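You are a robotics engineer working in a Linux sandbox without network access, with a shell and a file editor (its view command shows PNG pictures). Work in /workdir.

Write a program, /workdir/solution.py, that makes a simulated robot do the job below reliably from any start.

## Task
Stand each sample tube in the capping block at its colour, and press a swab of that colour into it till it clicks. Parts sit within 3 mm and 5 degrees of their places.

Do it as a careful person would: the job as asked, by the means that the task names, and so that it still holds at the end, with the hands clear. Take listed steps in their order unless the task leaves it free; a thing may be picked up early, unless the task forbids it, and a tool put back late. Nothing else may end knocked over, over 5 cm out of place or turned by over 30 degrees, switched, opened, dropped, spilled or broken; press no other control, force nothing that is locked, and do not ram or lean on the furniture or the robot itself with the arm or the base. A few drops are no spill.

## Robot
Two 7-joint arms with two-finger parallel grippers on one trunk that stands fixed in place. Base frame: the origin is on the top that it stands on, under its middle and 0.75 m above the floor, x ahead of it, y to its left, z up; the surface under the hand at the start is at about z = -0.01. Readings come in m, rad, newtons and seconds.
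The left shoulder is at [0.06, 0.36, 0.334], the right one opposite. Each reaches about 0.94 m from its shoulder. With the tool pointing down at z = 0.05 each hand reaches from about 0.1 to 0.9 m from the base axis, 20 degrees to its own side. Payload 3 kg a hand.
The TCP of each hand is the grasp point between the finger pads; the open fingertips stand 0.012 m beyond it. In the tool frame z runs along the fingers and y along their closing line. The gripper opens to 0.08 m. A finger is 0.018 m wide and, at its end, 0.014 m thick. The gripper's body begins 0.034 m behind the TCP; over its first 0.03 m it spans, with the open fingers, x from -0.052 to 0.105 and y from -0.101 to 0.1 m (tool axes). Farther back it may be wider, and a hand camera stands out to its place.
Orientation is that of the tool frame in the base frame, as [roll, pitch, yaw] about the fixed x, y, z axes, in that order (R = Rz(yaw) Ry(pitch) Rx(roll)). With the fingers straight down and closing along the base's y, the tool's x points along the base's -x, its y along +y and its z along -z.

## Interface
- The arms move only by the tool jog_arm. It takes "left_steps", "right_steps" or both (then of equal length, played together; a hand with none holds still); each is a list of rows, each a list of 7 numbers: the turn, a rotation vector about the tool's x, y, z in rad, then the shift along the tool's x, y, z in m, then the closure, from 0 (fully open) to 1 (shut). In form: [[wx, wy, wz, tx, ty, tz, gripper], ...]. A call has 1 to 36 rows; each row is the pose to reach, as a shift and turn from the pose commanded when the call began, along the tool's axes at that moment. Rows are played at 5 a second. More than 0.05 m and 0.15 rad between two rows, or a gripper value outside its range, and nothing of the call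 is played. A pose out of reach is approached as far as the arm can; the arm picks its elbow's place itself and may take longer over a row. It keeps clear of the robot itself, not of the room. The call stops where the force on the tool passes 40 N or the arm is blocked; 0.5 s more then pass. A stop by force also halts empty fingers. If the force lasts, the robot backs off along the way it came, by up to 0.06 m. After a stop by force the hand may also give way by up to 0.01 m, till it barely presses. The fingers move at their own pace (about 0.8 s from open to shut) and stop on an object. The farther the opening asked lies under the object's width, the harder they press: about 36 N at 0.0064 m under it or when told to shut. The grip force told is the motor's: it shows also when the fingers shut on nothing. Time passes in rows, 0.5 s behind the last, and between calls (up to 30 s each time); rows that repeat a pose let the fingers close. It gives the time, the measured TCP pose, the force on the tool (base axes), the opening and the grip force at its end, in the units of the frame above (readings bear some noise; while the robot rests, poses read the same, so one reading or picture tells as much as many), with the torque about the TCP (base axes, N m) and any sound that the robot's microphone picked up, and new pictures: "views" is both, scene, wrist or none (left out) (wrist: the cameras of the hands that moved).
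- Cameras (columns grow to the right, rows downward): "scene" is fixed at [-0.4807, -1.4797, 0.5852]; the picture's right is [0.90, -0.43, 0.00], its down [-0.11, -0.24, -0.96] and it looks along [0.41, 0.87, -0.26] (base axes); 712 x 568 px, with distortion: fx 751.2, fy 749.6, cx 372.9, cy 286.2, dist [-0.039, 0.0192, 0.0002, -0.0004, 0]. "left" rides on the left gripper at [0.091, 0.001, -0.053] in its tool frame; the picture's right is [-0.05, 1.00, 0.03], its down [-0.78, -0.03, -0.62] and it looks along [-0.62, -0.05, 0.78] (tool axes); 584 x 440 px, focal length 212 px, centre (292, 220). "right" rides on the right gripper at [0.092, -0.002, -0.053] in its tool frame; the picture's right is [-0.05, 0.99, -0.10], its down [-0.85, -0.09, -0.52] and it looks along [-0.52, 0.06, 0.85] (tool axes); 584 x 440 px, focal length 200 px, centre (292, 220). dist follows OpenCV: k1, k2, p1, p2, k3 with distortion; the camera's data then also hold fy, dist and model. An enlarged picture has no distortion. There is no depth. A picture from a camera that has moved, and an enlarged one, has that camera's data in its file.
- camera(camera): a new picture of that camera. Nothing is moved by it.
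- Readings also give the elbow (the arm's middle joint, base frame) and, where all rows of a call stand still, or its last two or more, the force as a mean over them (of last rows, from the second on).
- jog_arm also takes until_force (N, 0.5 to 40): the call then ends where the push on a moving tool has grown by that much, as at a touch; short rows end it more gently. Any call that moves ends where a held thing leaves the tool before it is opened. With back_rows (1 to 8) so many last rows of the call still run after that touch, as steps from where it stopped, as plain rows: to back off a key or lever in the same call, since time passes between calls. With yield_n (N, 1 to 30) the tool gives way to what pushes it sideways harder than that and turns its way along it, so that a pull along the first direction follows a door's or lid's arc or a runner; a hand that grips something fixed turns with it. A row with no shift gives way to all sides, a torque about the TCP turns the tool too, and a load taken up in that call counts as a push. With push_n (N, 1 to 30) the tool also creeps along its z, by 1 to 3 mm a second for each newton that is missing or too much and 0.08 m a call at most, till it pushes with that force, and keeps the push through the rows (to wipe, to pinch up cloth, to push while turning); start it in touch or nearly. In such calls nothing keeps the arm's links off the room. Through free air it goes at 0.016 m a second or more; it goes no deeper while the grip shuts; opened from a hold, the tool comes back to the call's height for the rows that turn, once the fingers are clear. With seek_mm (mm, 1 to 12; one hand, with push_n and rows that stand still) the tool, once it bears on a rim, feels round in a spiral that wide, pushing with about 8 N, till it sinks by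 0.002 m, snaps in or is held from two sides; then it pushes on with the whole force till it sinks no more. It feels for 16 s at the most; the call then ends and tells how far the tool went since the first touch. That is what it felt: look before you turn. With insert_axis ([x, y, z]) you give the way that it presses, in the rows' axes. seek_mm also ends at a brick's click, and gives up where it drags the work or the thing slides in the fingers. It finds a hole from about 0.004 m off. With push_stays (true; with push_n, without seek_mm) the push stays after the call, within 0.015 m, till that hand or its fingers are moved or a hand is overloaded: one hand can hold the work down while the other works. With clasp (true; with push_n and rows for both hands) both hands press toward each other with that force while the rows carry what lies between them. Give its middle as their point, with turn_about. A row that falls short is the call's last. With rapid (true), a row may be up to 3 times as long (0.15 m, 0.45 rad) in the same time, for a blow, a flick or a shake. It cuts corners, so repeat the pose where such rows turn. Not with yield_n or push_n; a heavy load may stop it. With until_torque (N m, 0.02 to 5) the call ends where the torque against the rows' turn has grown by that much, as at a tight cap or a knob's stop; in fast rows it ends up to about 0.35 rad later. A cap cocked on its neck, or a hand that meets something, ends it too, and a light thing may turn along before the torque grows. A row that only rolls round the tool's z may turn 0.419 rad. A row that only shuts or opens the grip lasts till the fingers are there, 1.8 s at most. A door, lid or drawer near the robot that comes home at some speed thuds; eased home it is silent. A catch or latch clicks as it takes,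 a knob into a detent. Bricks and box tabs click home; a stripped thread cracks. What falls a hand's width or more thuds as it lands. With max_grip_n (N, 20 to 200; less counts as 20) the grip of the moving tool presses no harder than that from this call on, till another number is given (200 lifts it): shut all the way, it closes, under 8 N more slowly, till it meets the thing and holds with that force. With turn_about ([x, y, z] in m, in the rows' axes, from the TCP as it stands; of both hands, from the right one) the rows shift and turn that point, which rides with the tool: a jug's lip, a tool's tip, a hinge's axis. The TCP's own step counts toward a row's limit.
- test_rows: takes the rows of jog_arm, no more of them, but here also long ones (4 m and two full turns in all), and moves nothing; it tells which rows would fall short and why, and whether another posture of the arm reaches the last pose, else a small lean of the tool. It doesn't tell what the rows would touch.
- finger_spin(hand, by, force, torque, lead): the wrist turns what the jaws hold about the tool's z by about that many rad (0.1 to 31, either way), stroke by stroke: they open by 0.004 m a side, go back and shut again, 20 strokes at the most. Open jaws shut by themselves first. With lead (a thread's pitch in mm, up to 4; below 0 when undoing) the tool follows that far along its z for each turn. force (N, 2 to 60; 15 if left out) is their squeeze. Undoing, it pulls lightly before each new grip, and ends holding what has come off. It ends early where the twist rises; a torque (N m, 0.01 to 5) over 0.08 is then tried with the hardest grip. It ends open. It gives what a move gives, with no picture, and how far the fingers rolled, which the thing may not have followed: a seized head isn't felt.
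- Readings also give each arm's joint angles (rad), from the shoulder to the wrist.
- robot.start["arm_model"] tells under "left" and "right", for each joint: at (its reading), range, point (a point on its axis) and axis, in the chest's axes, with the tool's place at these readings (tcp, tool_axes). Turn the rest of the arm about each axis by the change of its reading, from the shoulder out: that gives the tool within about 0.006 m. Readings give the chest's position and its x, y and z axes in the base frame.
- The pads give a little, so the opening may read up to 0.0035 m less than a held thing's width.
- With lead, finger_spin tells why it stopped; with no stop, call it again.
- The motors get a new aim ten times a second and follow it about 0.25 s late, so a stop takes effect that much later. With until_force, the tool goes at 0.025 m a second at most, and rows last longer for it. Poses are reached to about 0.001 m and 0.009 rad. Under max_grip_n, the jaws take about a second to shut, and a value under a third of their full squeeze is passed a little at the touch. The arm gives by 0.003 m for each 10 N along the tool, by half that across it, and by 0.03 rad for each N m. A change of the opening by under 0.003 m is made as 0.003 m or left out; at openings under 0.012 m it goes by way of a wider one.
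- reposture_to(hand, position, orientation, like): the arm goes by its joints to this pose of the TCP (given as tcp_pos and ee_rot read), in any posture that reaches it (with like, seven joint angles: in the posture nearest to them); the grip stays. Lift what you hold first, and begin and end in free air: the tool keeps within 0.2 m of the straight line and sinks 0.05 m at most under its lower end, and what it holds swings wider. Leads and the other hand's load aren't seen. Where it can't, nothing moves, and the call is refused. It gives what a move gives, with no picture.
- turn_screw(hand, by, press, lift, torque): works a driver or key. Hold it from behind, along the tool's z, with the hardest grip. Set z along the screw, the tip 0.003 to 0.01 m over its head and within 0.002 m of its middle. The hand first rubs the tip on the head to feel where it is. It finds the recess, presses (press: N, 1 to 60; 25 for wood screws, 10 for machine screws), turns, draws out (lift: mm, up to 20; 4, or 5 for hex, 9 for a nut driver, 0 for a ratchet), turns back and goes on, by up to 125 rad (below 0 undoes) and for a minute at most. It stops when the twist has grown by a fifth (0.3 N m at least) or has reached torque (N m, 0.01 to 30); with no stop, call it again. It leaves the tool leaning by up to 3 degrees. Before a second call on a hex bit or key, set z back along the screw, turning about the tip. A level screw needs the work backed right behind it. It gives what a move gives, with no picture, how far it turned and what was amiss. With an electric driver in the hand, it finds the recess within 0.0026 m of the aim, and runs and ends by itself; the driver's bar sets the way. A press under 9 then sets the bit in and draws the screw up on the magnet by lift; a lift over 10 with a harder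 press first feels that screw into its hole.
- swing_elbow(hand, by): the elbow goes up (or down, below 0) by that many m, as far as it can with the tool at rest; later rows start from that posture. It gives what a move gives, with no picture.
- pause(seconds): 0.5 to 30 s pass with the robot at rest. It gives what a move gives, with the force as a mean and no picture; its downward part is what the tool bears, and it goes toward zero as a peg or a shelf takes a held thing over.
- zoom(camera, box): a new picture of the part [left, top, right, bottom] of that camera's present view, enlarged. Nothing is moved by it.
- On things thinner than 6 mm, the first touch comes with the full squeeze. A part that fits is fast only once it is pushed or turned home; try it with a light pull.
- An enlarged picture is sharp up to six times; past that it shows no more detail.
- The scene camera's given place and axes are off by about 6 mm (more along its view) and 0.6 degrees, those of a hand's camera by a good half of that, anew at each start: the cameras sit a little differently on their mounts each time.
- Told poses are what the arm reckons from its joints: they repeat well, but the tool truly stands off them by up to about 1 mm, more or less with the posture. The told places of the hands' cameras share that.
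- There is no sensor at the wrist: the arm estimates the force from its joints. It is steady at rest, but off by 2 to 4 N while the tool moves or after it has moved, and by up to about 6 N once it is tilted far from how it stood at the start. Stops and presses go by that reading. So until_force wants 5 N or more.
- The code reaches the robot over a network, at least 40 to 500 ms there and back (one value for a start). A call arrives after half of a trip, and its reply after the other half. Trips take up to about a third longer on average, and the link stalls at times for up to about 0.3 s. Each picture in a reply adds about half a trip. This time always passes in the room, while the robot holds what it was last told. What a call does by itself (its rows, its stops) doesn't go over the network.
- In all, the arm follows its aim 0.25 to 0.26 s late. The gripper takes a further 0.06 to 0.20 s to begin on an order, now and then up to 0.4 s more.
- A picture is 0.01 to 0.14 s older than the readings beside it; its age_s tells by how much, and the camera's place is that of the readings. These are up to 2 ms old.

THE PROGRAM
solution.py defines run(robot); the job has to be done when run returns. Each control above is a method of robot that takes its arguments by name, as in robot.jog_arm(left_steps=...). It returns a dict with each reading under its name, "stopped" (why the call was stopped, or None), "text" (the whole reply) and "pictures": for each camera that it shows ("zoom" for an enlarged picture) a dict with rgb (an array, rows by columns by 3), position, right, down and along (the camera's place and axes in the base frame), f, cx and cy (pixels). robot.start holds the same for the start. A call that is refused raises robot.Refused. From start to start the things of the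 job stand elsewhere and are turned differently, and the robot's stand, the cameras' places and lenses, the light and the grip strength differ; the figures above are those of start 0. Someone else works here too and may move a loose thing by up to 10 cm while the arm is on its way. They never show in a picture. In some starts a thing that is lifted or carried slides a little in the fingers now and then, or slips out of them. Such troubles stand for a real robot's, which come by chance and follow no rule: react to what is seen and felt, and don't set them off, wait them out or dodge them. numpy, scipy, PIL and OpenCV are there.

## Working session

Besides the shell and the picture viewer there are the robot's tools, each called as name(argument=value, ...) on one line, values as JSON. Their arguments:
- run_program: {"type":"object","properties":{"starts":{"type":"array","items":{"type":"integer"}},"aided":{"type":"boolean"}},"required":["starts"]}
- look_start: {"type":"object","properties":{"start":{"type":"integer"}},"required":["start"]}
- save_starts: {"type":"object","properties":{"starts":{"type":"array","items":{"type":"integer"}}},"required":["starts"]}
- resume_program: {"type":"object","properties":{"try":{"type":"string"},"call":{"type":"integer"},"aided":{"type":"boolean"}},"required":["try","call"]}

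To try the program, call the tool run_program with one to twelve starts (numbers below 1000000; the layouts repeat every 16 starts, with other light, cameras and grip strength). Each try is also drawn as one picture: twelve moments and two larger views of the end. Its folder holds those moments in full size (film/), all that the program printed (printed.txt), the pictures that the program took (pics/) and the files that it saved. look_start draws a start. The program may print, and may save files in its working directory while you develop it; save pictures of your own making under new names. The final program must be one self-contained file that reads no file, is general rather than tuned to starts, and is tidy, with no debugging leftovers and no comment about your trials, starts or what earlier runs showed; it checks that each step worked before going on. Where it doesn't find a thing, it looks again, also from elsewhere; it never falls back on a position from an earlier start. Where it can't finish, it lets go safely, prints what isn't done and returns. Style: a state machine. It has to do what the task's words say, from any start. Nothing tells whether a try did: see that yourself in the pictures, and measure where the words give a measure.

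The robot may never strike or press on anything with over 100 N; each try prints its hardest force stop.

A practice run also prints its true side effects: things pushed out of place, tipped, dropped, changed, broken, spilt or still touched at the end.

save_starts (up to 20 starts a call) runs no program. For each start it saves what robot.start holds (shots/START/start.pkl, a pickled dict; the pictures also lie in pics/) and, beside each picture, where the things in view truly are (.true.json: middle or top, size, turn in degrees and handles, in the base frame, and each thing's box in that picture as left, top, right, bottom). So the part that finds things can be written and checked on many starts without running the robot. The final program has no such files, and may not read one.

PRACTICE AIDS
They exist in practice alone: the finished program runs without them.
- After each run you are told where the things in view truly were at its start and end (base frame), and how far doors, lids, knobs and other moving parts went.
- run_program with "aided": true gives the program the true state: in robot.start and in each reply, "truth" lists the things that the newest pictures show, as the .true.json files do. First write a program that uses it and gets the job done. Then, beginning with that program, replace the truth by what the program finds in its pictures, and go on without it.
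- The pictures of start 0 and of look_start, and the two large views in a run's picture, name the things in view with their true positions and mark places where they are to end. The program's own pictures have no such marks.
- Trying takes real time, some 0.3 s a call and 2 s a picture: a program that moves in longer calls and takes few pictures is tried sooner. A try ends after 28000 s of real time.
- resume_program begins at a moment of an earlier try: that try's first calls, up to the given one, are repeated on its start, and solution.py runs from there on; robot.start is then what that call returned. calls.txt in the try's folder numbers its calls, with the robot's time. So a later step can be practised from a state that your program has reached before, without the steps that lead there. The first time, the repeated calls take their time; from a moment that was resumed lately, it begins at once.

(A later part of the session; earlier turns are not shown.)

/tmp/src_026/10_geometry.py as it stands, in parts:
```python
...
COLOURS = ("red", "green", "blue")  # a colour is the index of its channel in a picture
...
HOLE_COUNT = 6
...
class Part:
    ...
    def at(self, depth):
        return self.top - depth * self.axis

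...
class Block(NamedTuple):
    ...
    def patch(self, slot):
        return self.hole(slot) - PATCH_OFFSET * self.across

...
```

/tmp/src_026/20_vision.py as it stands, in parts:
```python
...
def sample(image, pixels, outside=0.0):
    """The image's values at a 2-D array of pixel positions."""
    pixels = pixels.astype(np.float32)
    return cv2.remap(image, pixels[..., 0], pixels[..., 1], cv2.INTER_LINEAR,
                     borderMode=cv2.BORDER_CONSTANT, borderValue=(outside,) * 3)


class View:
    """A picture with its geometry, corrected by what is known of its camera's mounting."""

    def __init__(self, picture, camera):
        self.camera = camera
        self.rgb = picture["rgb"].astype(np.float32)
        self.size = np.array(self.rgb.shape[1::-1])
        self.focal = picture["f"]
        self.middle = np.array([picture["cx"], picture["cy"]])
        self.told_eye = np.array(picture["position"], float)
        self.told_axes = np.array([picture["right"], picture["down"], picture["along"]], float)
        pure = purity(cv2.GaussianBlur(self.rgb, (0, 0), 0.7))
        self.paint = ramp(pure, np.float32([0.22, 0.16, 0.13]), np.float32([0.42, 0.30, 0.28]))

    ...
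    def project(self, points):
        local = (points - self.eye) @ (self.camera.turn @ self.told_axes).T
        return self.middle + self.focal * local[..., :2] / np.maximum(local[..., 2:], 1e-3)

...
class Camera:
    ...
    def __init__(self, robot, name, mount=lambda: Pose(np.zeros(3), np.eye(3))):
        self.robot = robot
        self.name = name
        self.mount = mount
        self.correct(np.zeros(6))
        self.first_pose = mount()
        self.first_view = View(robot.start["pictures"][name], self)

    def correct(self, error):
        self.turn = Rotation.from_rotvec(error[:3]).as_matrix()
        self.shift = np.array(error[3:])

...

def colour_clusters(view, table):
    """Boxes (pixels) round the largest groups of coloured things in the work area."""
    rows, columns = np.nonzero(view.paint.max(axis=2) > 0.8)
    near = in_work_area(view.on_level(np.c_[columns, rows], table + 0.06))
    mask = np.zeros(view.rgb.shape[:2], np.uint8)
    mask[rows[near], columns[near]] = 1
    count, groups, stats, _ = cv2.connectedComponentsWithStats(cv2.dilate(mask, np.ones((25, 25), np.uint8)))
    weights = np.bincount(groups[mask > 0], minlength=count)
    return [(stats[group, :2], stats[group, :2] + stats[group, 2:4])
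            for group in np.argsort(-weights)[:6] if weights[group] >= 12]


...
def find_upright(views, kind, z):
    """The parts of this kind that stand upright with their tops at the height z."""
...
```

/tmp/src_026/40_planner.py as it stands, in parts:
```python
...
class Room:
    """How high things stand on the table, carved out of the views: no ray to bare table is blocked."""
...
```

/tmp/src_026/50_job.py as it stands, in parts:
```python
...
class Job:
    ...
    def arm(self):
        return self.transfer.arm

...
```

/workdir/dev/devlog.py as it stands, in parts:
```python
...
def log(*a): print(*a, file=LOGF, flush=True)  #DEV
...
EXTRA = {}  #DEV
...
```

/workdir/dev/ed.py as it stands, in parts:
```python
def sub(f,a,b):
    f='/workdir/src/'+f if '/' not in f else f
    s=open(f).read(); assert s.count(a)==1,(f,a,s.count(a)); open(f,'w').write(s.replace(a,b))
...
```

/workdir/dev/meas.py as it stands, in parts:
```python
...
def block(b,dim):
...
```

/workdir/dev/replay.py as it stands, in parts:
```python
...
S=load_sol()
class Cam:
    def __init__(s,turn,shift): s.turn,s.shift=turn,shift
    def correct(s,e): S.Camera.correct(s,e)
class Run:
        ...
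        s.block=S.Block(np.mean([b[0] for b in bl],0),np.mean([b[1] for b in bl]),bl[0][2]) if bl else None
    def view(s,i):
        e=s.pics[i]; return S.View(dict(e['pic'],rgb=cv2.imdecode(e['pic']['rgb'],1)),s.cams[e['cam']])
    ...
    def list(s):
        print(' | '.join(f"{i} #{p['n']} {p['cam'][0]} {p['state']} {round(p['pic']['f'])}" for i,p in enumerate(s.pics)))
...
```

```bash
cd /workdir && cat src/40_planner.py
```

```text
# ----------------------------------------------------------------------------------------
# Choosing poses that are in reach and clear of everything
# ----------------------------------------------------------------------------------------

FINGERTIP = 0.012  # beyond the TCP
FINGER_WIDTH = 0.018
HEADINGS = np.radians(np.arange(0, 360, 10))
LEANS = np.radians([0, -8, 8, -16, 16, -24, 24, -30, 30])
FALLEN_LEANS = np.radians([-46, -38, -30, -15, 0, 15, 30, 45])
PLACING_LEANS = np.radians([-34, 62])  # from and to
HOPELESS = 60.0  # a cost beyond which a pose is not tried


def hand_spheres():
    """Balls (x, y, z, radius in the tool frame) that cover the fingers, and the rest of the hand."""
    half = WORK_OPENING / 2
    fingers = [(x, sign * (half + y), z, 0.008) for sign in (1, -1) for x in (-0.003, 0.003)
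               for y, z in ((0.007, 0.005), (0.007, -0.005), (0.013, -0.016), (0.018, -0.026))]
    palm = [(x, y, -0.043, 0.009) for x in (-0.011, 0.011) for y in np.linspace(-0.09, 0.09, 13)]
    body = [(0.0, y, z, 0.024) for y in np.linspace(-0.08, 0.08, 7) for z in (-0.06, -0.09, -0.125)]
    fittings = [(-0.042, y, z, 0.012) for y in (-0.008, 0.008) for z in (-0.055, -0.075)]
    camera = [(0.09, 0.0, -0.064, 0.021), (0.06, 0.0, -0.078, 0.01)]
    flange = [(0.0, 0.0, z, 0.048) for z in (-0.135, -0.175, -0.215, -0.245)]
    return np.array(fingers), np.array(palm + body + fittings + camera + flange)


FINGER_SPHERES, HAND_SPHERES = hand_spheres()


def capsule_distance(points, start, end, radius):
    along = end - start
    nearest = start + np.clip((points - start) @ along / (along @ along), 0, 1)[..., None] * along
    return np.linalg.norm(points - nearest, axis=-1) - radius


def cylinder_distance(points, top, axis, length, radius):
    height = (points - top) @ axis
    beside = np.linalg.norm(points - top - height[..., None] * axis, axis=-1) - radius
    return np.hypot(np.maximum(beside, 0), np.maximum(abs(height + length / 2) - length / 2, 0))


def shortage(value, wanted, scale):
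    return (np.maximum(wanted - value, 0) / scale) ** 2


class Room:
    """How high things stand on the table, carved out of the views: no ray to bare table is blocked."""

    STEP = 0.01
    CEILING = 0.45
    LOW, HIGH = np.array([-0.2, -0.9]), np.array([1.0, 0.9])

    def __init__(self, views, block):
        self.block = block
        self.grid = level_grid(self.LOW, self.HIGH, self.STEP, block.table)
        masks = [bare_table(view, block) for view in views]
        self.heights = np.zeros(self.grid.shape[:2])
        filled = np.ones(self.heights.shape, bool)
        for height in np.arange(0, self.CEILING, self.STEP):
            for view, mask in zip(views, masks):
                filled &= sample(mask, view.project(self.grid + height * UP)) < 0.9
            self.heights += self.STEP * filled
        self.heights = ndimage.grey_opening(self.heights, size=3)
        self.distances = None

    def trim(self, posts):
        """Cuts the heights down round things of known height: (place, radius, height)."""
        for place, radius, height in posts:
            near = flat_distance(self.grid, place) < radius
            self.heights[near] = np.minimum(self.heights[near], height)
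        # The table's near edge is no obstacle, and the robot there is known without looking.
        self.heights[(self.grid - self.block.centre) @ self.block.across < -0.2] = 0
        free = np.arange(0, self.CEILING + 0.1, self.STEP) > self.heights[..., None] + 1e-6
        self.distances = self.STEP * (ndimage.distance_transform_edt(free) - ndimage.distance_transform_edt(~free))

    def free_spots(self, radius):
        """Points of the table behind the block, with nothing within this radius."""
        clear = self.STEP * ndimage.distance_transform_edt(self.heights == 0) > radius
        behind = (self.grid - self.block.centre) @ self.block.across > 0
        return self.grid[::4, ::4][(clear & behind & in_work_area(self.grid))[::4, ::4]]

    def distance(self, points):
        cells = (points - self.grid[0, 0]) / self.STEP
        above = np.maximum(cells[..., 2] - self.distances.shape[2], 0) * self.STEP
        return ndimage.map_coordinates(self.distances, np.moveaxis(cells, -1, 0), order=1, mode="nearest") + above


class Transfer(NamedTuple):
    """A way to bring a part to its seat: the poses in which the hand takes and leaves it."""

    cost: float
    arm: Arm
    part: Part
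    seat: Part
    slot: int | None
    depth: float
    pick: Pose
    place: Pose

    @property
    def hover_height(self):
        """From where the hand looks at the part before it takes it."""
        return self.pick.position[2] + min(self.depth, 0.025) + 0.025

    def likeness(self, other):
        """From 0 to 1: how much both take the same part in the same way."""
        same = self.arm is other.arm and flat_distance(self.part.top, other.part.top) < 0.01
        return same / (1 + np.linalg.norm(Arm.row(self.pick, other.pick)[:3]))


class Planner:
    """Rates poses by reach and by clearance from the robot, the room and the parts."""

    MAST = [(np.array([0.0, 0.0, 0.0]), np.array([0.0, 0.0, 0.03]), 0.055),
            (np.array([0.025, 0.0, 0.105]), np.array([-0.08, 0.0, 0.105]), 0.028),
            (np.array([-0.018, 0.0, 0.12]), np.array([-0.15, 0.0, 0.9]), 0.02)]
    WRIST_OFFSET = 0.088

    def __init__(self, arms):
        self.arms = arms
        self.room = None
        self.parts = []
        self.fixtures = []  # the block and the holders, as upright cylinders: (top, radius)

    def map_room(self, views, block, racked):
        """Builds the obstacles; racked tells, by kind, where parts have stood in their holders."""
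        held_up = [(top, kind.holder_height) for kind, tops in racked.items() for top in tops]
        self.room = Room(views, block)
        self.room.trim([(top, 0.07, SWAB.holder_height) for top, _ in held_up]
                       + [(top, 0.05, height) for top, height in held_up]
                       + [(block.hole(slot), 0.04, BLOCK_HEIGHT) for slot in range(HOLE_COUNT)]
                       + [(arm.shoulder, 0.17, 0.02) for arm in self.arms] + [(np.zeros(3), 0.08, 0.02)])
        slots = np.linspace(0, HOLE_COUNT - 1, 2 * HOLE_COUNT - 1)
        self.fixtures = ([(at_height(top, block.table + height), 0.026) for top, height in held_up]
                         + [(place(slot), 0.016) for place in (block.hole, block.patch) for slot in slots])

    def other(self, arm):
        return self.arms[arm is self.arms[0]]

    def idle_facing(self, arm, places):
        """Where the other arm is to face: its shoulder is narrowest toward the front."""
        idle = self.other(arm)
        nearest = min(places, key=lambda place: flat_distance(place, idle.shoulder))
        if flat_distance(nearest, idle.shoulder) > 0.27:
            return idle.first_bearing
        return np.clip(bearing(nearest - idle.shoulder), -1.15, 1.15)

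    def robot_capsules(self, arm, facing):
        capsules = list(self.MAST)
        for each in self.arms:
            capsules += [(at_height(each.shoulder, 0.0), at_height(each.shoulder, 0.05), 0.085),
                         (at_height(each.shoulder, 0.1), each.shoulder, 0.06)]
        shoulder, aside = self.other(arm).shoulder, 0.07 * level(facing + np.pi / 2)
        return capsules + [(arm.shoulder - 0.07 * UP, arm.shoulder, 0.08),
                           (shoulder - aside, shoulder + aside, 0.062),
                           (shoulder - aside, shoulder - 0.14 * UP, 0.06),
                           (shoulder + aside, shoulder + 0.14 * UP - 0.06 * level(facing), 0.06)]

    def cost(self, arm, poses, facing, spared=()):
        """A cost for each pose: near 0 for an easy one. The spared parts may be touched."""
        positions = np.array([pose.position for pose in poses])
        axes = np.array([pose.axes for pose in poses])
        pointing = axes[:, :, 2]
        flange = positions - FLANGE_LENGTH * pointing
        left = unit(np.cross(flange - arm.shoulder, pointing))
        wrist = flange - self.WRIST_OFFSET * np.cross(pointing, left)
        stretch = np.linalg.norm(wrist - arm.shoulder, axis=1)
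        twist = np.arctan2(np.sum(left * axes[:, :, 0], axis=1) * -1, np.sum(left * axes[:, :, 1], axis=1))
        twist_left = np.radians(164) - abs(wrap(twist + arm.side * np.pi / 4))
        total = (shortage(stretch, 0.25, 0.03) + shortage(0.72 - stretch, 0.04, 0.012)
                 + shortage(twist_left, 0.6, 0.2))

        def placed(spheres):
            return positions[:, None] + np.einsum("nij,mj->nmi", axes, spheres[:, :3]), spheres[:, 3]

        hand, hand_radii = placed(HAND_SPHERES)
        forearm = np.stack([wrist - 0.02 * left, wrist + 0.07 * left], axis=1)
        bulk, bulk_radii = np.concatenate([hand, forearm], axis=1), np.r_[hand_radii, 0.052, 0.052]
        fingers, finger_radii = placed(FINGER_SPHERES)
        whole, radii = np.concatenate([bulk, fingers], axis=1), np.r_[bulk_radii, finger_radii]

        gaps = [capsule_distance(whole, *capsule) - radii for capsule in self.robot_capsules(arm, facing)]
        total += shortage(np.min(gaps, axis=(0, 2)), 0.035, 0.012)
        gaps = [cylinder_distance(whole, part.top, part.axis, part.kind.length, PART_RADIUS) - radii
                for part in self.parts if part not in spared]
        if gaps:
            gap = np.min(gaps, axis=(0, 2))
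            total += shortage(gap, 0.012, 0.004) + HOPELESS * (gap < 0.0005)
        gaps = [cylinder_distance(fingers, top, UP, 0.2, radius) - finger_radii for top, radius in self.fixtures]
        if gaps:
            total += HOPELESS * (np.min(gaps, axis=(0, 2)) < -0.003)
        if self.room:
            gap = np.min(self.room.distance(bulk) - bulk_radii, axis=1)
            total += shortage(gap, 0.025, 0.01) + HOPELESS * (gap < -0.01)
            total += HOPELESS * (np.min(bulk[..., 2] - bulk_radii, axis=1) < self.room.block.table + 0.005)
        return total

    def column_cost(self, arm, poses, facing, spared):
        """The cost of going down to each pose from the carrying height."""
        levels = [poses, [pose.at_height(0.18) for pose in poses], [pose.at_height(CARRY_HEIGHT) for pose in poses]]
        return np.max([self.cost(arm, each, facing, spared) for each in levels], axis=0)

    def places(self, arm, held, part, seat, facing):
        """Poses that put the part, held like this (tool frame), on its seat, and their costs."""
        headings = [bearing(seat.axis), bearing(-seat.axis)] if seat.fallen else HEADINGS
        poses = [placing_pose(held, seat, heading) for heading in headings]
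        leans = np.array([pose.lean for pose in poses])
        allowed = FALLEN_LEANS[[0, -1]] * 1.1 if seat.fallen else PLACING_LEANS
        spared = [part] + [other for other in self.parts if flat_distance(other.top, seat.top) < PART_RADIUS]
        return poses, (self.column_cost(arm, poses, facing, spared) + self.hiding_cost(poses, seat)
                       + HOPELESS * (leans != np.clip(leans, *allowed)))

    def transfers(self, part, seat, slot):
        """The more promising ways to bring this part to this seat."""
        found = []
        for arm, (depth, lean, headings) in itertools.product(self.arms, grips(part)):
            facing = self.idle_facing(arm, [part.top, seat.top])
            picks = [gripping_pose(part, depth, heading, lean) for heading in headings]
            held = picks[0].to_tool(part)
            to_hand = cylinder_distance(HAND_SPHERES[:, :3], held.top, held.axis, part.kind.length, PART_RADIUS)
            if np.any(to_hand < HAND_SPHERES[:, 3] + 0.002):
                continue
            pick_costs = self.column_cost(arm, picks, facing, [part]) + self.hiding_cost(picks, part)
            if not part.upright:
                freed = [pick.shifted(way_out(part)) for pick in picks]
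                pick_costs = np.maximum(pick_costs, self.cost(arm, freed, facing, [part])) + (held.axis[1] / 0.05) ** 2
            if pick_costs.min() > HOPELESS:
                continue
            places, place_costs = self.places(arm, held, part, seat, facing)
            before, after = (np.array([arm.polar(pose)[3] for pose in poses]) for poses in (picks, places))
            costs = ((pick_costs + 0.02 * abs(before))[:, None] + place_costs + 0.1 * abs(before[:, None] - after)
                     + (lean / 0.3) ** 2 * (not part.fallen) + 1.5 * (depth != part.kind.grip_depths[0]))
            for _ in range(3):
                i, j = np.unravel_index(costs.argmin(), costs.shape)
                found.append(Transfer(costs[i, j], arm, part, seat, slot, depth, picks[i], places[j]))
                costs += 1.0 * (abs(before - before[i]) < 0.45)[:, None] + 1.0 * (abs(after - after[j]) < 0.45)
                costs[i, j] = HOPELESS
        return [transfer for transfer in found if transfer.cost < HOPELESS]

    def resting_places(self, part):
        """Ways for the part to lie on the free table so that it is easy to stand it up."""
        lying = [replace(part, top=spot + PART_RADIUS * UP + part.kind.length / 2 * level(heading), axis=level(heading))
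                 for spot in self.room.free_spots(0.08) for heading in HEADINGS[::4]]
        picks = [gripping_pose(each, part.kind.grip_depths[0], bearing(each.axis), FALLEN_LEANS[0]) for each in lying]
        far = np.array([flat_distance(each.top, part.top) for each in lying])
        costs = [self.column_cost(arm, picks, self.other(arm).first_bearing, [part]) for arm in self.arms if lying]
        return [lying[index] for cost in costs for index in np.argsort(cost + 3 * far)[:3]]

    def hiding_cost(self, poses, part):
        """A cost for each pose in which another part stands between the camera and this one."""
        offsets = np.array([part.top - other.top for other in self.parts])
        ahead = np.array([level(pose.heading) for pose in poses]) @ offsets.T
        aside = np.array([pose.axes[:, 1] for pose in poses]) @ offsets.T
        return 1.0 * np.any((ahead > 0.02) & (ahead < 0.075) & (abs(aside) < 0.014), axis=1)

    def route(self, arm, start, goal, height):
        """A way from start to goal, with a detour where the direct one is tight."""
        facing = self.other(arm).facing
        if start.position[2] > ROOM_HEIGHT + 0.1:
            radius, outward, z, twist, lean = arm.polar(goal)
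            entry = arm.from_polar(np.clip(radius, 0.3, 0.62), outward, max(z, ROOM_HEIGHT), twist, lean)
            return self.detour(arm, start, entry, 0.0, facing) + arm.route(entry, goal, height)
        return self.detour(arm, start, goal, height, facing)

    def detour(self, arm, start, goal, height, facing):
        routes = [arm.route(start, goal, height)]
        middle = (arm.polar(start.at_height(max(start.position[2], height)))
                  + arm.polar(goal.at_height(max(goal.position[2], height)))) / 2
        for radius, outward in ((0.07, 0.0), (-0.07, 0.0), (0.0, 0.2 * arm.side), (0.05, 0.35 * arm.side)):
            via = arm.from_polar(*(middle + [radius, outward, 0, 0, 0]))
            routes.append(arm.route(start, via, height) + arm.route(via, goal, height))
        return min(routes, key=lambda poses: np.sum(self.cost(arm, poses, facing) + 0.5))


def grips(part):
    """Depths and leans to grip the part with, each with headings that leave it alike in the fingers."""
    depths = part.kind.grip_depths
    if part.fallen:
        headings = [[bearing(part.axis)], [bearing(-part.axis)]]
        return itertools.product(depths + part.kind.spare_depths, FALLEN_LEANS, headings)
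    return itertools.product(depths, LEANS, [HEADINGS] if part.upright else bearing(part.axis) + HEADINGS[::3, None])


def gripping_pose(part, depth, heading, lean):
    """The pose that grips the part about this deep, with the fingertips clear of what it rests on."""
    point = part.at(depth)
    floor = part.top[2] - (CAP_LENGTH if part.kind is SWAB else part.kind.length)
    if part.fallen:
        floor = point[2] - PART_RADIUS
        heading += wrap(2 * (bearing(part.axis) - heading)) / 2
    lowest = floor + 0.002 + FINGERTIP * np.cos(lean) + FINGER_WIDTH / 2 * abs(np.sin(lean))
    return Pose.downward(at_height(point, max(point[2], lowest)), heading, lean)


def way_out(part):
    """The shift that frees a part: a slanting one is drawn out along itself."""
    if part.upright or part.axis[2] < 0.25:
        return 0.028 * UP
    return (0.035 if part.kind is TUBE else part.kind.length - CAP_LENGTH) * part.axis


def pressing_pose(point, heading, lean):
    """The pose in which the lowest edge of the shut fingertips is at this point."""
    pose = Pose.downward(point, heading, lean)
    return pose.shifted(-pose.axes @ (np.sign(lean) * FINGER_WIDTH / 2, 0.0, FINGERTIP))


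def placing_pose(held, seat, heading):
    """The pose with this heading that puts the held part (tool frame) on its seat."""
    lean = np.arctan2(-held.axis[0], -held.axis[2]) - np.arctan2(seat.axis @ level(heading), seat.axis[2])
    pose = Pose.downward(seat.top, heading, lean)
    return pose.shifted(-pose.axes @ held.top)
```

```bash
cd /workdir && python3 - <<'E'
import sys; sys.path.insert(0,'dev')
from ed import *
sub('20_vision.py','''    """A picture with its geometry, corrected by what is known of its camera's mounting."""''','''    """A picture with its geometry, corrected by what is known of its camera's mounting and colour cast."""''')
sub('20_vision.py','''        self.rgb = picture["rgb"].astype(np.float32)''','''        self.rgb = (picture["rgb"] * camera.gains).astype(np.float32)''')
sub('20_vision.py','''        self.mount = mount
        self.correct(np.zeros(6))''','''        self.mount = mount
        self.gains = np.ones(3)
        self.correct(np.zeros(6))''')
sub('20_vision.py','''def colour_clusters(view, table):''','''def balance_on_block(camera, views, block):
    """Corrects the camera's colour cast so that the block is white between its patches."""
    between = np.array([[block.patch(slot + 0.5) for slot in range(HOLE_COUNT - 1)]])
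    white = np.nanmedian([sample(view.rgb, view.project(between), np.nan) for view in views], axis=(0, 1, 2))
    camera.gains = np.clip(camera.gains * white.mean() / white, 0.85, 1.15)


def colour_clusters(view, table):''')
sub('50_job.py','''            self.block = block
            found.append(block)''','''            balance_on_block(arm.camera, views, block)
            log("gains", arm.camera.gains); EXTRA["gains_" + arm.name] = arm.camera.gains  #DEV
            self.block = block
            found.append(block)''')
sub('/workdir/dev/replay.py','''    def __init__(s,turn,shift): s.turn,s.shift=turn,shift''','''    def __init__(s,turn,shift): s.turn,s.shift,s.gains=turn,shift,np.ones(3)''')
sub('/workdir/dev/replay.py','''    def view(s,i):''','''        if bl and not os.environ.get('NOWB'):
            for n in ('left','right'):
                vs=[s.view(i) for i,e in enumerate(s.pics) if e['cam']==n and e['state']=='CALIBRATE']
                if vs: S.balance_on_block(s.cams[n],vs,s.block)
                elif 'gains_'+n in ex: s.cams[n].gains=ex['gains_'+n]
    def view(s,i):''')
E
cat dev/devlog.py; ./build.sh dev; cat dev/t_survey.py; cat dev/t_plug.py
```

```text
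np.set_printoptions(precision=4, suppress=True, linewidth=200, legacy="1.25")  #DEV
import pickle, time  #DEV
def log(*a): print(*a, file=LOGF, flush=True)  #DEV
LOGF = open("log.txt", "w")  #DEV
class Spy:  #DEV
    def __init__(s, robot): s._r = robot; s.start = robot.start; s.Refused = robot.Refused; s.n = 0; s.pics = []; s.truth = robot.start.get("truth"); s.last = robot.start  #DEV
    def __getattr__(s, name):  #DEV
        def call(**kw):  #DEV
            r = getattr(s._r, name)(**kw); s.n += 1  #DEV
            if name == "zoom": s.truth = r.get("truth"); s.pics.append(dict(n=s.n, cam=kw["camera"], pic=r["pictures"]["zoom"], truth=s.truth, state=getattr(s, "_state", None), last={k: v for k, v in s.last.items() if k.startswith(kw["camera"])})); log("  #", s.n, "zoom", kw)  #DEV
            elif name != "test_rows":  #DEV
                s.last = r; h = kw.get("hand") or ("left" if "left_steps" in kw else "right")  #DEV
                log("  #", s.n, name, h, r["clock"], r[h + "_tcp_pos"], "q", r[h + "_joint angles"], "F", r[h + "_force"], "w", r[h + "_grip_width"], r[h + "_finger_force"], {k: v for k, v in kw.items() if "steps" not in k}, [(k, v) for k, v in r.items() if k not in s.start and "allow" not in k and "mean" not in k and "head" not in k])  #DEV
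            return r  #DEV
        if name.startswith("_"): raise AttributeError(name)  #DEV
        return call  #DEV
    def save(s):  #DEV
        for e in s.pics: e["pic"] = dict(e["pic"], rgb=cv2.imencode(".png", e["pic"]["rgb"])[1])  #DEV
        pickle.dump(dict(start=s.start, pics=s.pics, extra=EXTRA), open("log.pkl", "wb"))  #DEV
EXTRA = {}  #DEV
def err(robot, p):  #DEV
    T = [t for t in (robot.truth or []) if t["name"].endswith(p.kind.name) and t["name"].startswith(COLOURS[p.colour])]  #DEV
    if not T: return ""  #DEV
    c = p.at(p.kind.length / 2); t = min(T, key=lambda t: np.linalg.norm(c - t["centre"]))  #DEV
    return f"ERR {np.round((c - t['centre']) * 1e3, 1)} tilt {np.degrees(p.tilt):.1f}/{t['tilt']}"  #DEV
def plain(p): return p and (p.kind.name, p.colour, p.top.tolist(), p.axis.tolist())  #DEV
def snapshot(job, state):  #DEV
    t = job.transfer  #DEV
    EXTRA.setdefault("snaps", []).append(dict(n=job.robot.n, state=state.name, block=job.block and (job.block.centre.tolist(), float(job.block.yaw), job.block.colours), loose=[plain(p) for p in job.loose], racked={k.name: [t.tolist() for t in v] for k, v in job.racked.items()}, nroom=len(EXTRA.get("rooms", [])), seated=[(k.name, s, plain(p)) for (k, s), p in job.seated.items()], held=plain(job.held), arms={a.name: (a.camera.turn.tolist(), a.camera.shift.tolist(), float(a.first_bearing), a.opening) for a in job.arms}, transfer=t and (t.arm.name, plain(t.part), plain(t.seat), t.slot, t.depth, [x.tolist() for x in t.pick], [x.tolist() for x in t.place])))  #DEV
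RESUME = None  #DEV
DROPS = {}  #DEV
def restore(job, state):  #DEV
    if not RESUME: return state  #DEV
    import base64, zlib  #DEV
    d = pickle.loads(zlib.decompress(base64.b64decode(RESUME))); K = dict(tube=TUBE, swab=SWAB)  #DEV
    un = lambda p: p and Part(K[p[0]], p[1], np.array(p[2]), np.array(p[3]))  #DEV
    job.block = Block(np.array(d["block"][0]), *d["block"][1:]); job.calibrated = True; job.loose = [un(p) for p in d["loose"]]; job.seated = {(K[k], s): un(p) for k, s, p in d["seated"]}; job.held = un(d["held"])  #DEV
    job.racked = {K[k]: [np.array(t) for t in v] for k, v in d["racked"].items()}; job.planner.parts = job.loose + list(job.seated.values())  #DEV
    for a in job.arms: t, s, a.first_bearing, a.opening = d["arms"][a.name]; a.camera.turn, a.camera.shift = np.array(t), np.array(s); EXTRA[a.name] = (a.camera.turn, a.camera.shift, tuple(job.block))  #DEV
    if d["room"] is not None: job.planner.room = Room([], job.block); job.planner.room.heights = np.array(d["room"]); job.planner.room.trim([]); EXTRA["rooms"] = [job.planner.room.heights]  #DEV
    t = d["transfer"]  #DEV
    if t: job.transfer = Transfer(0, job.arms[t[0] == "right"], next((p for p in job.loose if plain(p) == t[1]), un(t[1])), un(t[2]), t[3], t[4], Pose(*map(np.array, t[5])), Pose(*map(np.array, t[6])))  #DEV
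    return State[d["state"]]  #DEV
def maybe_drop(job, above):  #DEV
    job.carries = getattr(job, "carries", 0) + 1  #DEV
    if DROPS.pop("random", None):  #DEV
        g = np.random.default_rng(int(job.robot.start["pictures"]["scene"]["rgb"].sum())); DROPS.update({k: (g.uniform(0.02, 0.2) if g.random() < 0.5 else g.uniform(0.2, 1.0)) for k in (0, 2, 4, 6, 8, 10)}); log("DROPS", DROPS)  #DEV
    if len(job.seated) in DROPS:  #DEV
        way = job.planner.route(job.arm, job.arm.pose, above, CARRY_HEIGHT); job.arm.travel(way[:int(len(way) * DROPS.pop(len(job.seated)))]); job.arm.grip(WORK_OPENING); raise Setback("test drop")  #DEV
1970 solution.py
def run(robot):
    robot = Spy(robot)
    try: main(robot)
    finally: robot.save()
def main(robot):
    D=np.radians
    arms=[Arm(robot,'left'),Arm(robot,'right')]; scene=Camera(robot,'scene')
    robot._state='find'
    blocks=[]
    for a in arms:
        a.travel(a.from_polar(0.34,a.park_bearing,0.5,0,D(-25)),0.36)
        v=a.camera.look_at([[0.1,-0.35,0],[0.1,0.35,0],[0.45,-0.35,0],[0.45,0.35,0]],0.0); blocks.append(find_block(v,0.03)); a.park()
    blocks.append(find_block(scene.look_at([[0.1,-0.35,0],[0.1,0.35,0],[0.45,-0.35,0],[0.45,0.35,0]],0.0),0.03))
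    log(*blocks,sep='\n') if 0 else [log(b) for b in blocks]
    block=[b for b in blocks if b][0]
    views=[]
    for a in arms:
        robot._state='cal'; V=[]
        r,o,*_=a.polar(Pose.downward(block.centre,0)); r=max(r,0.33)
        for tw,lean,z in [(60,15,0.2),(0,-20,0.26),(-90,20,0.18),(-175,0,0.18)]:
            if a.travel(a.from_polar(r,o,z,D(tw)*a.side,D(lean)),0.18 if V else 0.36):
                V.append(a.camera.look_at([block.patch(0),block.patch(5)],0.04)); log(find_block(V[-1],block.centre[2]))
        b=[b for b in (find_block(v,block.centre[2]) for v in V) if b]
        t=time.time(); block,sh=calibrate_on_block(a.camera,V,b[0]._replace(centre=np.mean([x.centre for x in b],0)))
        print(a.name,block.centre,round(block.yaw,4),np.array(sh).round(2),a.camera.shift*1e3,round(time.time()-t,1))
        EXTRA[a.name]=(a.camera.turn,a.camera.shift,tuple(block))
        robot._state='survey'
        for s,t in [(0.28,0.08),(0.0,0.08*a.side)]:
            r,o,*_=a.polar(Pose.downward(block.centre-a.side*s*block.along+t*block.across,0))
            if a.travel(a.from_polar(max(r,0.3),o,0.37,0,D(-25)),0.36):
                w=a.camera.take()
                views+=[a.camera.take(*b) for b in colour_clusters(w,block.table)]
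        a.park()
    t=time.time()
    print([len(find_upright(views,k,block.table+k.racked_top)) for k in (TUBE,SWAB)],len(views),round(time.time()-t,1))
"""both plug hypotheses on the close looks"""
import sys,re,glob,time; sys.path.insert(0,'/workdir/dev')
from replay import *
K=dict(tube=S.TUBE,swab=S.SWAB); un=lambda p: S.Part(K[p[0]],p[1],np.array(p[2]),np.array(p[3]))
msgs=[]; S.log=lambda *a: msgs.append(' '.join(map(str,a[1:])))
np.set_printoptions(precision=1); N=0
for name in sys.argv[1:]:
  for d in sorted(glob.glob(f'/workdir/runs/{name}*')):
    r=Run(d.split('/')[-1]); SN=r.L['extra']['snaps']
    for sn,nx in zip(SN,SN[1:]):
        if sn['state']!='PRESS_SWAB': continue
        ids=[[i for i,e in enumerate(r.pics) if e['n']<=sn['n']][-1]]+[i for i,e in enumerate(r.pics) if sn['n']<e['n']<=nx['n']]
        for i in ids:
            P=r.pose(i); v=r.view(i); e=r.pics[i]; held=un(sn['held']); msgs.clear()
            T=[t for t in e['truth'] or [] if 'capped' in t['name']]
            if not T: continue
            t=min(T,key=lambda t:np.linalg.norm(np.array(t['centre'])+[0,0,.05]-P.position))
            g=S.locate_held(v,P,held,True); N+=1
            err=g and (P.to_base(g).at(0.055)-t['centre'])*1e3
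            if not g or abs(err[2])>2.2 or i!=ids[0]: print(d[-11:],e['n'],e['state'],'lean',round(P.lean,2),err,msgs)
print(N)
```

```bash
cd /workdir && export OMP_NUM_THREADS=1; (python3 dev/t_held.py 015 016 019 021 > /tmp/h1.txt 2>&1 &) ; (NOWB=1 python3 dev/t_held.py 015 016 019 021 > /tmp/h0.txt 2>&1 &); (python3 dev/t_plug.py 015 016 019 021 > /tmp/p1.txt 2>&1 &); NOWB=1 python3 dev/t_plug.py 015 016 019 021 > /tmp/p0.txt 2>&1; sleep 15; for f in h0 h1 p0 p1; do echo == $f; cut -c1-220 /tmp/$f.txt; done
```

```text
== h0
019_start33 692 lean 0.98 true tilt 176 None ['True 0.83 [0.3107 0.0583 0.193 ]', 'True 0.83 [0.3107 0.0583 0.193 ]', '0.83', '0.92 16 218']
019_start33 760 lean 1.08 true tilt 2 [-2.4  0.5 -0.2  0.1] ['True 0.65 [0.0569 0.34   0.0402]', 'True 0.65 [0.0582 0.3444 0.0372]', '0.65', '1.0 7 108']
019_start37 797 lean 0.84 true tilt 4 [2.3 0.2 1.2 1.4] ['True 0.74 [-0.5367  0.1092 -0.4728]', 'True 0.74 [-0.5318  0.1663 -0.4774]', '0.74', '1.0 9 120']
019_start37 915 lean -0.27 true tilt 1 [-0.8  0.6  2.2  0.1] ['True 1.0 [ 0.1179 -0.1398 -0.7658]', 'True 1.0 [ 0.1345 -0.1394 -0.7822]', '1.0', '1.0 10 110']
21_start111 321 lean -0.32 true tilt 3 [-2.6  1.7  4.   3. ] ['True 1.0 [-0.4338  1.0965  1.0902]', 'True 0.96 [-0.4459  1.0863  1.1038]', '1.0', '0.99 8 126']
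163 [-0.41  0.    0.15  0.46] [1.54 0.9  1.7  0.92]
-1 -0.3 10 [-0.78 -0.17  0.53  0.89] [2.6  1.67 3.99 2.98]
-0.3 -0.1 36 [-0.59  0.12  0.63  0.77] [2.09 1.47 2.21 1.  ]
-0.1 0.1 90 [-0.27  0.04 -0.1   0.46] [1.76 1.19 1.88 1.11]
0.1 0.3 18 [-0.28 -0.18  0.17  0.44] [0.93 0.88 1.29 0.48]
0.3 0.6 4 [-0.84 -0.48  0.7   0.25] [1.68 0.59 0.96 0.26]
0.6 2 5 [-1.68 -0.03  0.67  0.15] [2.44 0.61 1.24 1.36]
== h1
019_start33 692 lean 0.98 true tilt 176 [-51.1   0.5 -77.5  50.6] ['True 0.83 [0.3106 0.0578 0.193 ]', 'True 0.83 [0.3106 0.0578 0.193 ]', '0.83', '0.87 14 216']
019_start33 760 lean 1.08 true tilt 2 [-2.4  0.5 -0.2  0.1] ['True 0.65 [0.0572 0.3385 0.0404]', 'True 0.65 [0.0579 0.3432 0.037 ]', '0.65', '1.0 7 108']
019_start37 797 lean 0.84 true tilt 4 [2.3 0.3 1.2 1.4] ['True 0.74 [-0.5345  0.1693 -0.4738]', 'True 0.74 [-0.5326  0.1654 -0.4781]', '0.74', '1.0 9 120']
019_start37 915 lean -0.27 true tilt 1 [-0.8  0.6  2.2  0.1] ['True 1.0 [ 0.1173 -0.1393 -0.7655]', 'True 1.0 [ 0.1346 -0.1389 -0.783 ]', '1.0', '1.0 10 110']
21_start111 321 lean -0.32 true tilt 3 [-2.4  1.7  3.9  2.8] ['True 1.0 [-0.4332  1.0974  1.0893]', 'True 1.0 [-0.4645  1.0984  1.1191]', '1.0', '1.0 8 125']
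164 [-0.37  0.    0.09  0.46] [1.59 0.9  1.72 0.89]
-1 -0.3 10 [-0.78 -0.18  0.47  0.81] [2.44 1.67 3.87 2.76]
-0.3 -0.1 36 [-0.58  0.11  0.6   0.74] [2.1  1.47 2.21 0.92]
-0.1 0.1 90 [-0.23  0.04 -0.11  0.46] [1.6  1.26 1.86 0.89]
0.1 0.3 18 [-0.28 -0.18  0.17  0.45] [0.93 0.88 1.29 0.48]
0.3 0.6 4 [-0.77 -0.48  0.69  0.16] [1.68 0.58 0.96 0.26]
0.6 2 6 [-1.79  0.13  0.22  0.15] [51.06  0.61 77.55 50.57]
== p0
019_start33 789 THREAD_SWAB lean -0.41 [-0.7  1.1  2.8] ['False 0.84 [-0.3 -0.   0.4]', 'False 0.84 [-0.3 -0.   0.4]', 'True 0.91 [-0.1 -0.   0.1]', 'True 0.91 [-0.1 -0.   0.1]', '0.91']
21_start100 275 PRESS_SWAB lean -0.0 [ 0.2 -1.  -0.6] ['False 0.79 [-0.  -0.1 -0.4]', 'False 0.79 [-0.  -0.  -0.4]', 'True 0.17 [-0.  -0.  -0.6]', 'True 0.78 [ 0.  -0.2 -4.9]', '0.79']
21_start100 277 PRESS_SWAB lean -0.0 [-0.6 -1.1 -0.6] ['False 0.84 [-0.   0.3 -0.5]', 'False 0.84 [-0.   0.2 -0.5]', 'True 0.22 [-0.   0.3 -0.7]', 'True 0.7 [ 0.   0.1 -5.1]', '0.84']
21_start100 305 PRESS_SWAB lean 0.01 [-0.5 -1.3 -0.4] ['False 0.84 [-0.   0.1 -0.7]', 'False 0.84 [-0.   0.1 -0.7]', 'True 0.3 [-0.   0.2 -0.7]', 'True 0.74 [ 0.   0.  -5.3]', '0.84']
21_start100 307 PRESS_SWAB lean 0.01 [-0.1 -0.8 -0.3] ['False 0.89 [-0.1  0.2 -0.6]', 'False 0.89 [-0.   0.3 -0.6]', 'True 0.3 [-0.   0.3 -0.8]', 'True 0.78 [ 0.   0.2 -5.3]', '0.89']
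21_start111 324 THREAD_SWAB lean -0.27 [-2.3 -2.   3.1] ['False 0.63 [-0.1  0.   0.3]', 'False 0.47 [-0.8  0.3  2.8]', 'True 0.96 [-0.1  0.   0.1]', 'True 0.96 [-0.1  0.   0.1]', '0.96']
21_start111 326 PRESS_SWAB lean -0.27 [-1.7 -2.8  3.6] ['False 0.58 [-0.1 -0.4  0.1]', 'False 0.53 [-0.8 -0.6  2.7]', 'True 0.96 [-0.1 -0.4  0. ]', 'True 0.96 [-0.1 -0.4 -0. ]', '0.96']
152
== p1
019_start33 789 THREAD_SWAB lean -0.41 [-0.7  1.2  2.9] ['False 0.84 [-0.3 -0.   0.4]', 'False 0.84 [-0.3 -0.   0.4]', 'True 0.87 [-0.  0.  0.]', 'True 0.87 [-0.  0.  0.]', '0.87']
21_start100 275 PRESS_SWAB lean -0.0 [ 0.2 -1.  -0.6] ['False 0.84 [-0.  -0.  -0.4]', 'False 0.84 [-0.  -0.  -0.4]', 'True 0.22 [-0.  -0.  -0.6]', 'True 0.83 [ 0.  -0.1 -4.9]', '0.84']
21_start100 277 PRESS_SWAB lean -0.0 [-0.6 -1.1 -0.6] ['False 0.89 [-0.1  0.3 -0.5]', 'False 0.89 [-0.   0.3 -0.5]', 'True 0.26 [-0.   0.3 -0.6]', 'True 0.83 [ 0.1  0.1 -5.1]', '0.89']
21_start100 305 PRESS_SWAB lean 0.01 [-0.5 -1.3 -0.4] ['False 0.84 [-0.   0.1 -0.7]', 'False 0.84 [-0.   0.1 -0.7]', 'True 0.48 [-0.  -0.2 -0.4]', 'True 0.65 [-0.   0.1 -5.3]', '0.84']
21_start100 307 PRESS_SWAB lean 0.01 [-0.1 -0.8 -0.3] ['False 0.89 [-0.1  0.2 -0.6]', 'False 0.89 [-0.   0.3 -0.6]', 'True 0.52 [-0.   0.3 -0.7]', 'True 0.78 [-0.   0.2 -5.3]', '0.89']
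21_start111 324 THREAD_SWAB lean -0.27 [-2.2 -2.   3.1] ['False 0.63 [-0.1  0.   0.3]', 'False 0.53 [-0.8 -0.2  2.7]', 'True 1.0 [-0.1 -0.   0.1]', 'True 1.0 [-0.1 -0.   0.1]', '1.0']
21_start111 326 PRESS_SWAB lean -0.27 [-1.7 -2.8  3.6] ['False 0.63 [-0.1 -0.5  0.2]', 'False 0.47 [-0.8 -0.1  2.7]', 'True 1.0 [-0.1 -0.5  0. ]', 'True 1.0 [-0.1 -0.4  0. ]', '1.0']
152
```

```bash
cd /workdir && export OMP_NUM_THREADS=1; cat > dev/t_first.py <<'E'
"""replays the first surveys"""
import sys,glob,time; sys.path.insert(0,'/workdir/dev')
from replay import *
from multiprocessing import Pool
cv2.setNumThreads(1)
def one(name):
    r=Run(name); sn=r.L['extra']['snaps']; n0,n1=[(a['n'],b['n']) for a,b in zip(sn,sn[1:]) if a['state']=='SURVEY'][0]
    sup=[]; S.log=lambda *a: sup.append((a[1].kind.name,a[-1])) if a[0]=='cand' else None
    ids=[i for i,e in enumerate(r.pics) if n0<e['n']<=n1]
    views=[(i,r.view(i)) for i in ids]; stations=list(dict.fromkeys(v.station for _,v in views))
    close=[v for k,(i,v) in enumerate(views) if k and views[k-1][1].station==v.station and v.station in stations[:4]]
    wide=[v for k,(i,v) in enumerate(views) if not (k and views[k-1][1].station==v.station) and v.station in stations[:4]]
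    T=[t for i in ids for t in (r.pics[i]['truth'] or [])]
    P={k.name:S.find_upright(close,k,r.block.table+k.racked_top) for k in (S.TUBE,S.SWAB)}
    e=[min(np.linalg.norm(p.at(p.kind.length/2)-t['centre']) for t in T if t['name'].startswith(S.COLOURS[p.colour]) and t['name'].endswith(p.kind.name)) for v in P.values() for p in v] if T else [0]
    room=S.Room(wide,r.block)
    return f"{name} {[len(v) for v in P.values()]} maxerr {max(e)*1e3:.1f} "+' '.join(f"{k}:{np.sort([s for n,s in sup if n==k])[::-1][4:7]}" for k in P)+f" free {np.mean(room.heights[20:100,20:160]==0):.2f}"
names={}
for a in sys.argv[1:]:
    for d in sorted(glob.glob(f'/workdir/runs/{a}_*')): names.setdefault(d.split('start')[-1],d.split('/')[-1])
with Pool(4) as p:
    for o in p.imap(one,names.values()): print(o)
E
NOWB=1 python3 dev/t_first.py 015 016 018 019 021 > /tmp/f0.txt 2>&1;  python3 dev/t_first.py 015 016 018 019 021 > /tmp/f1.txt 2>&1; paste -d'\n' /tmp/f0.txt /tmp/f1.txt
```

```text
015_start0 [6, 6] maxerr 2.6 tube:[0.57 0.54] swab:[0.84 0.82 0.19] free 0.56
015_start0 [6, 6] maxerr 2.6 tube:[0.58 0.55] swab:[0.89 0.88 0.22] free 0.57
015_start1 [6, 6] maxerr 2.8 tube:[0.63 0.62] swab:[0.84 0.81 0.2 ] free 0.47
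015_start1 [6, 6] maxerr 1.4 tube:[0.62 0.6 ] swab:[0.94 0.93 0.19] free 0.53
015_start2 [6, 6] maxerr 3.3 tube:[0.73 0.71] swab:[0.99 0.97 0.29] free 0.48
015_start2 [6, 6] maxerr 3.3 tube:[0.74 0.69] swab:[0.99 0.99 0.3 ] free 0.49
015_start4 [5, 6] maxerr 3.2 tube:[0.48] swab:[0.83 0.82 0.18] free 0.53
015_start4 [5, 6] maxerr 3.2 tube:[0.49] swab:[0.92 0.84 0.2 ] free 0.53
015_start5 [6, 6] maxerr 1.6 tube:[0.75 0.7 ] swab:[0.93 0.93 0.23] free 0.50
015_start5 [6, 6] maxerr 1.4 tube:[0.81 0.76] swab:[0.93 0.92 0.23] free 0.50
015_start7 [6, 6] maxerr 3.3 tube:[0.54 0.49] swab:[0.95 0.95 0.21] free 0.58
015_start7 [6, 6] maxerr 3.3 tube:[0.55 0.48] swab:[0.95 0.95 0.19] free 0.58
015_start8 [6, 6] maxerr 2.0 tube:[0.57 0.52] swab:[0.98 0.95 0.2 ] free 0.57
015_start8 [6, 6] maxerr 2.0 tube:[0.57 0.52] swab:[1.   0.95 0.21] free 0.57
015_start9 [6, 6] maxerr 1.6 tube:[0.71 0.71] swab:[0.91 0.89 0.23] free 0.50
015_start9 [6, 6] maxerr 1.6 tube:[0.74 0.71] swab:[0.95 0.9  0.23] free 0.50
016_start10 [6, 6] maxerr 1.6 tube:[0.68 0.64] swab:[0.94 0.92 0.34] free 0.50
016_start10 [6, 6] maxerr 1.6 tube:[0.7  0.67] swab:[0.97 0.95 0.34] free 0.51
016_start12 [6, 6] maxerr 1.4 tube:[0.76 0.7 ] swab:[0.99 0.9 ] free 0.57
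016_start12 [6, 6] maxerr 1.4 tube:[0.76 0.7 ] swab:[0.99 0.91] free 0.57
016_start13 [4, 6] maxerr 1.6 tube:[] swab:[1.   1.   0.29] free 0.52
016_start13 [4, 6] maxerr 2.2 tube:[] swab:[1.   1.   0.29] free 0.51
016_start14 [6, 6] maxerr 1.1 tube:[0.75 0.74] swab:[0.94 0.93 0.38] free 0.57
016_start14 [6, 6] maxerr 1.1 tube:[0.75 0.74] swab:[0.96 0.94 0.14] free 0.57
016_start15 [6, 6] maxerr 1.9 tube:[0.75 0.67] swab:[0.98 0.91 0.19] free 0.52
016_start15 [6, 6] maxerr 1.9 tube:[0.76 0.65] swab:[0.98 0.98 0.19] free 0.52
016_start19 [6, 6] maxerr 1.6 tube:[0.74 0.69] swab:[0.95 0.95 0.25] free 0.52
016_start19 [6, 6] maxerr 1.7 tube:[0.74 0.69] swab:[0.96 0.95 0.25] free 0.51
016_start22 [6, 6] maxerr 1.4 tube:[0.65 0.52] swab:[0.99 0.98 0.24] free 0.56
016_start22 [6, 6] maxerr 1.5 tube:[0.64 0.56] swab:[0.98 0.98 0.23] free 0.56
016_start27 [6, 6] maxerr 1.8 tube:[0.51 0.49] swab:[0.85 0.82 0.34] free 0.53
016_start27 [6, 6] maxerr 1.8 tube:[0.61 0.55] swab:[0.9  0.89 0.35] free 0.53
018_start33 [6, 6] maxerr 1.3 tube:[0.61 0.6 ] swab:[0.98 0.89 0.19] free 0.53
018_start33 [6, 6] maxerr 1.3 tube:[0.62 0.6 ] swab:[0.98 0.88 0.19] free 0.53
018_start34 [6, 6] maxerr 1.4 tube:[0.71 0.67] swab:[0.98 0.95 0.32] free 0.50
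018_start34 [6, 6] maxerr 1.4 tube:[0.71 0.65] swab:[0.97 0.97 0.32] free 0.51
018_start35 [6, 6] maxerr 1.5 tube:[0.76 0.71] swab:[0.89 0.87] free 0.50
018_start35 [6, 6] maxerr 1.5 tube:[0.75 0.75] swab:[0.96 0.94 0.18] free 0.51
018_start36 [6, 6] maxerr 1.9 tube:[0.57 0.5 ] swab:[0.92 0.86 0.13] free 0.53
018_start36 [6, 6] maxerr 2.0 tube:[0.56 0.5 ] swab:[0.92 0.85 0.14] free 0.53
018_start37 [6, 6] maxerr 1.6 tube:[0.8  0.71] swab:[0.91 0.83 0.24] free 0.51
018_start37 [6, 6] maxerr 1.7 tube:[0.8  0.71] swab:[0.92 0.83 0.24] free 0.51
018_start38 [6, 6] maxerr 1.3 tube:[0.58 0.57] swab:[0.89 0.86 0.31] free 0.56
018_start38 [6, 6] maxerr 1.3 tube:[0.67 0.56] swab:[0.94 0.93 0.34] free 0.56
019_start39 [6, 6] maxerr 1.3 tube:[0.5  0.46] swab:[0.96 0.96 0.19] free 0.57
019_start39 [6, 6] maxerr 1.3 tube:[0.48 0.46] swab:[0.97 0.96 0.2 ] free 0.56
019_start40 [6, 6] maxerr 2.5 tube:[0.62 0.5 ] swab:[0.88 0.87 0.15] free 0.55
019_start40 [6, 6] maxerr 2.5 tube:[0.63 0.46] swab:[0.99 0.97 0.15] free 0.57
019_start41 [6, 6] maxerr 2.2 tube:[0.75 0.75] swab:[0.97 0.93 0.22] free 0.50
019_start41 [6, 6] maxerr 2.2 tube:[0.75 0.75] swab:[0.97 0.94 0.22] free 0.50
019_start42 [5, 6] maxerr 2.3 tube:[0.65] swab:[0.94 0.89 0.38] free 0.44
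019_start42 [6, 6] maxerr 2.1 tube:[0.64 0.61] swab:[0.97 0.96 0.31] free 0.51
021_start100 [1, 0] maxerr 3.1 tube:[] swab:[] free 0.44
021_start100 [1, 0] maxerr 3.1 tube:[] swab:[] free 0.44
021_start109 [5, 6] maxerr 2.1 tube:[0.56] swab:[0.99 0.94] free 0.82
021_start109 [6, 6] maxerr 2.1 tube:[0.74 0.55] swab:[1. 1.] free 0.52
021_start111 [6, 5] maxerr 4.0 tube:[0.74 0.67] swab:[0.74 0.19] free 0.52
021_start111 [6, 6] maxerr 3.9 tube:[0.76 0.71] swab:[0.97 0.93 0.27] free 0.53
```

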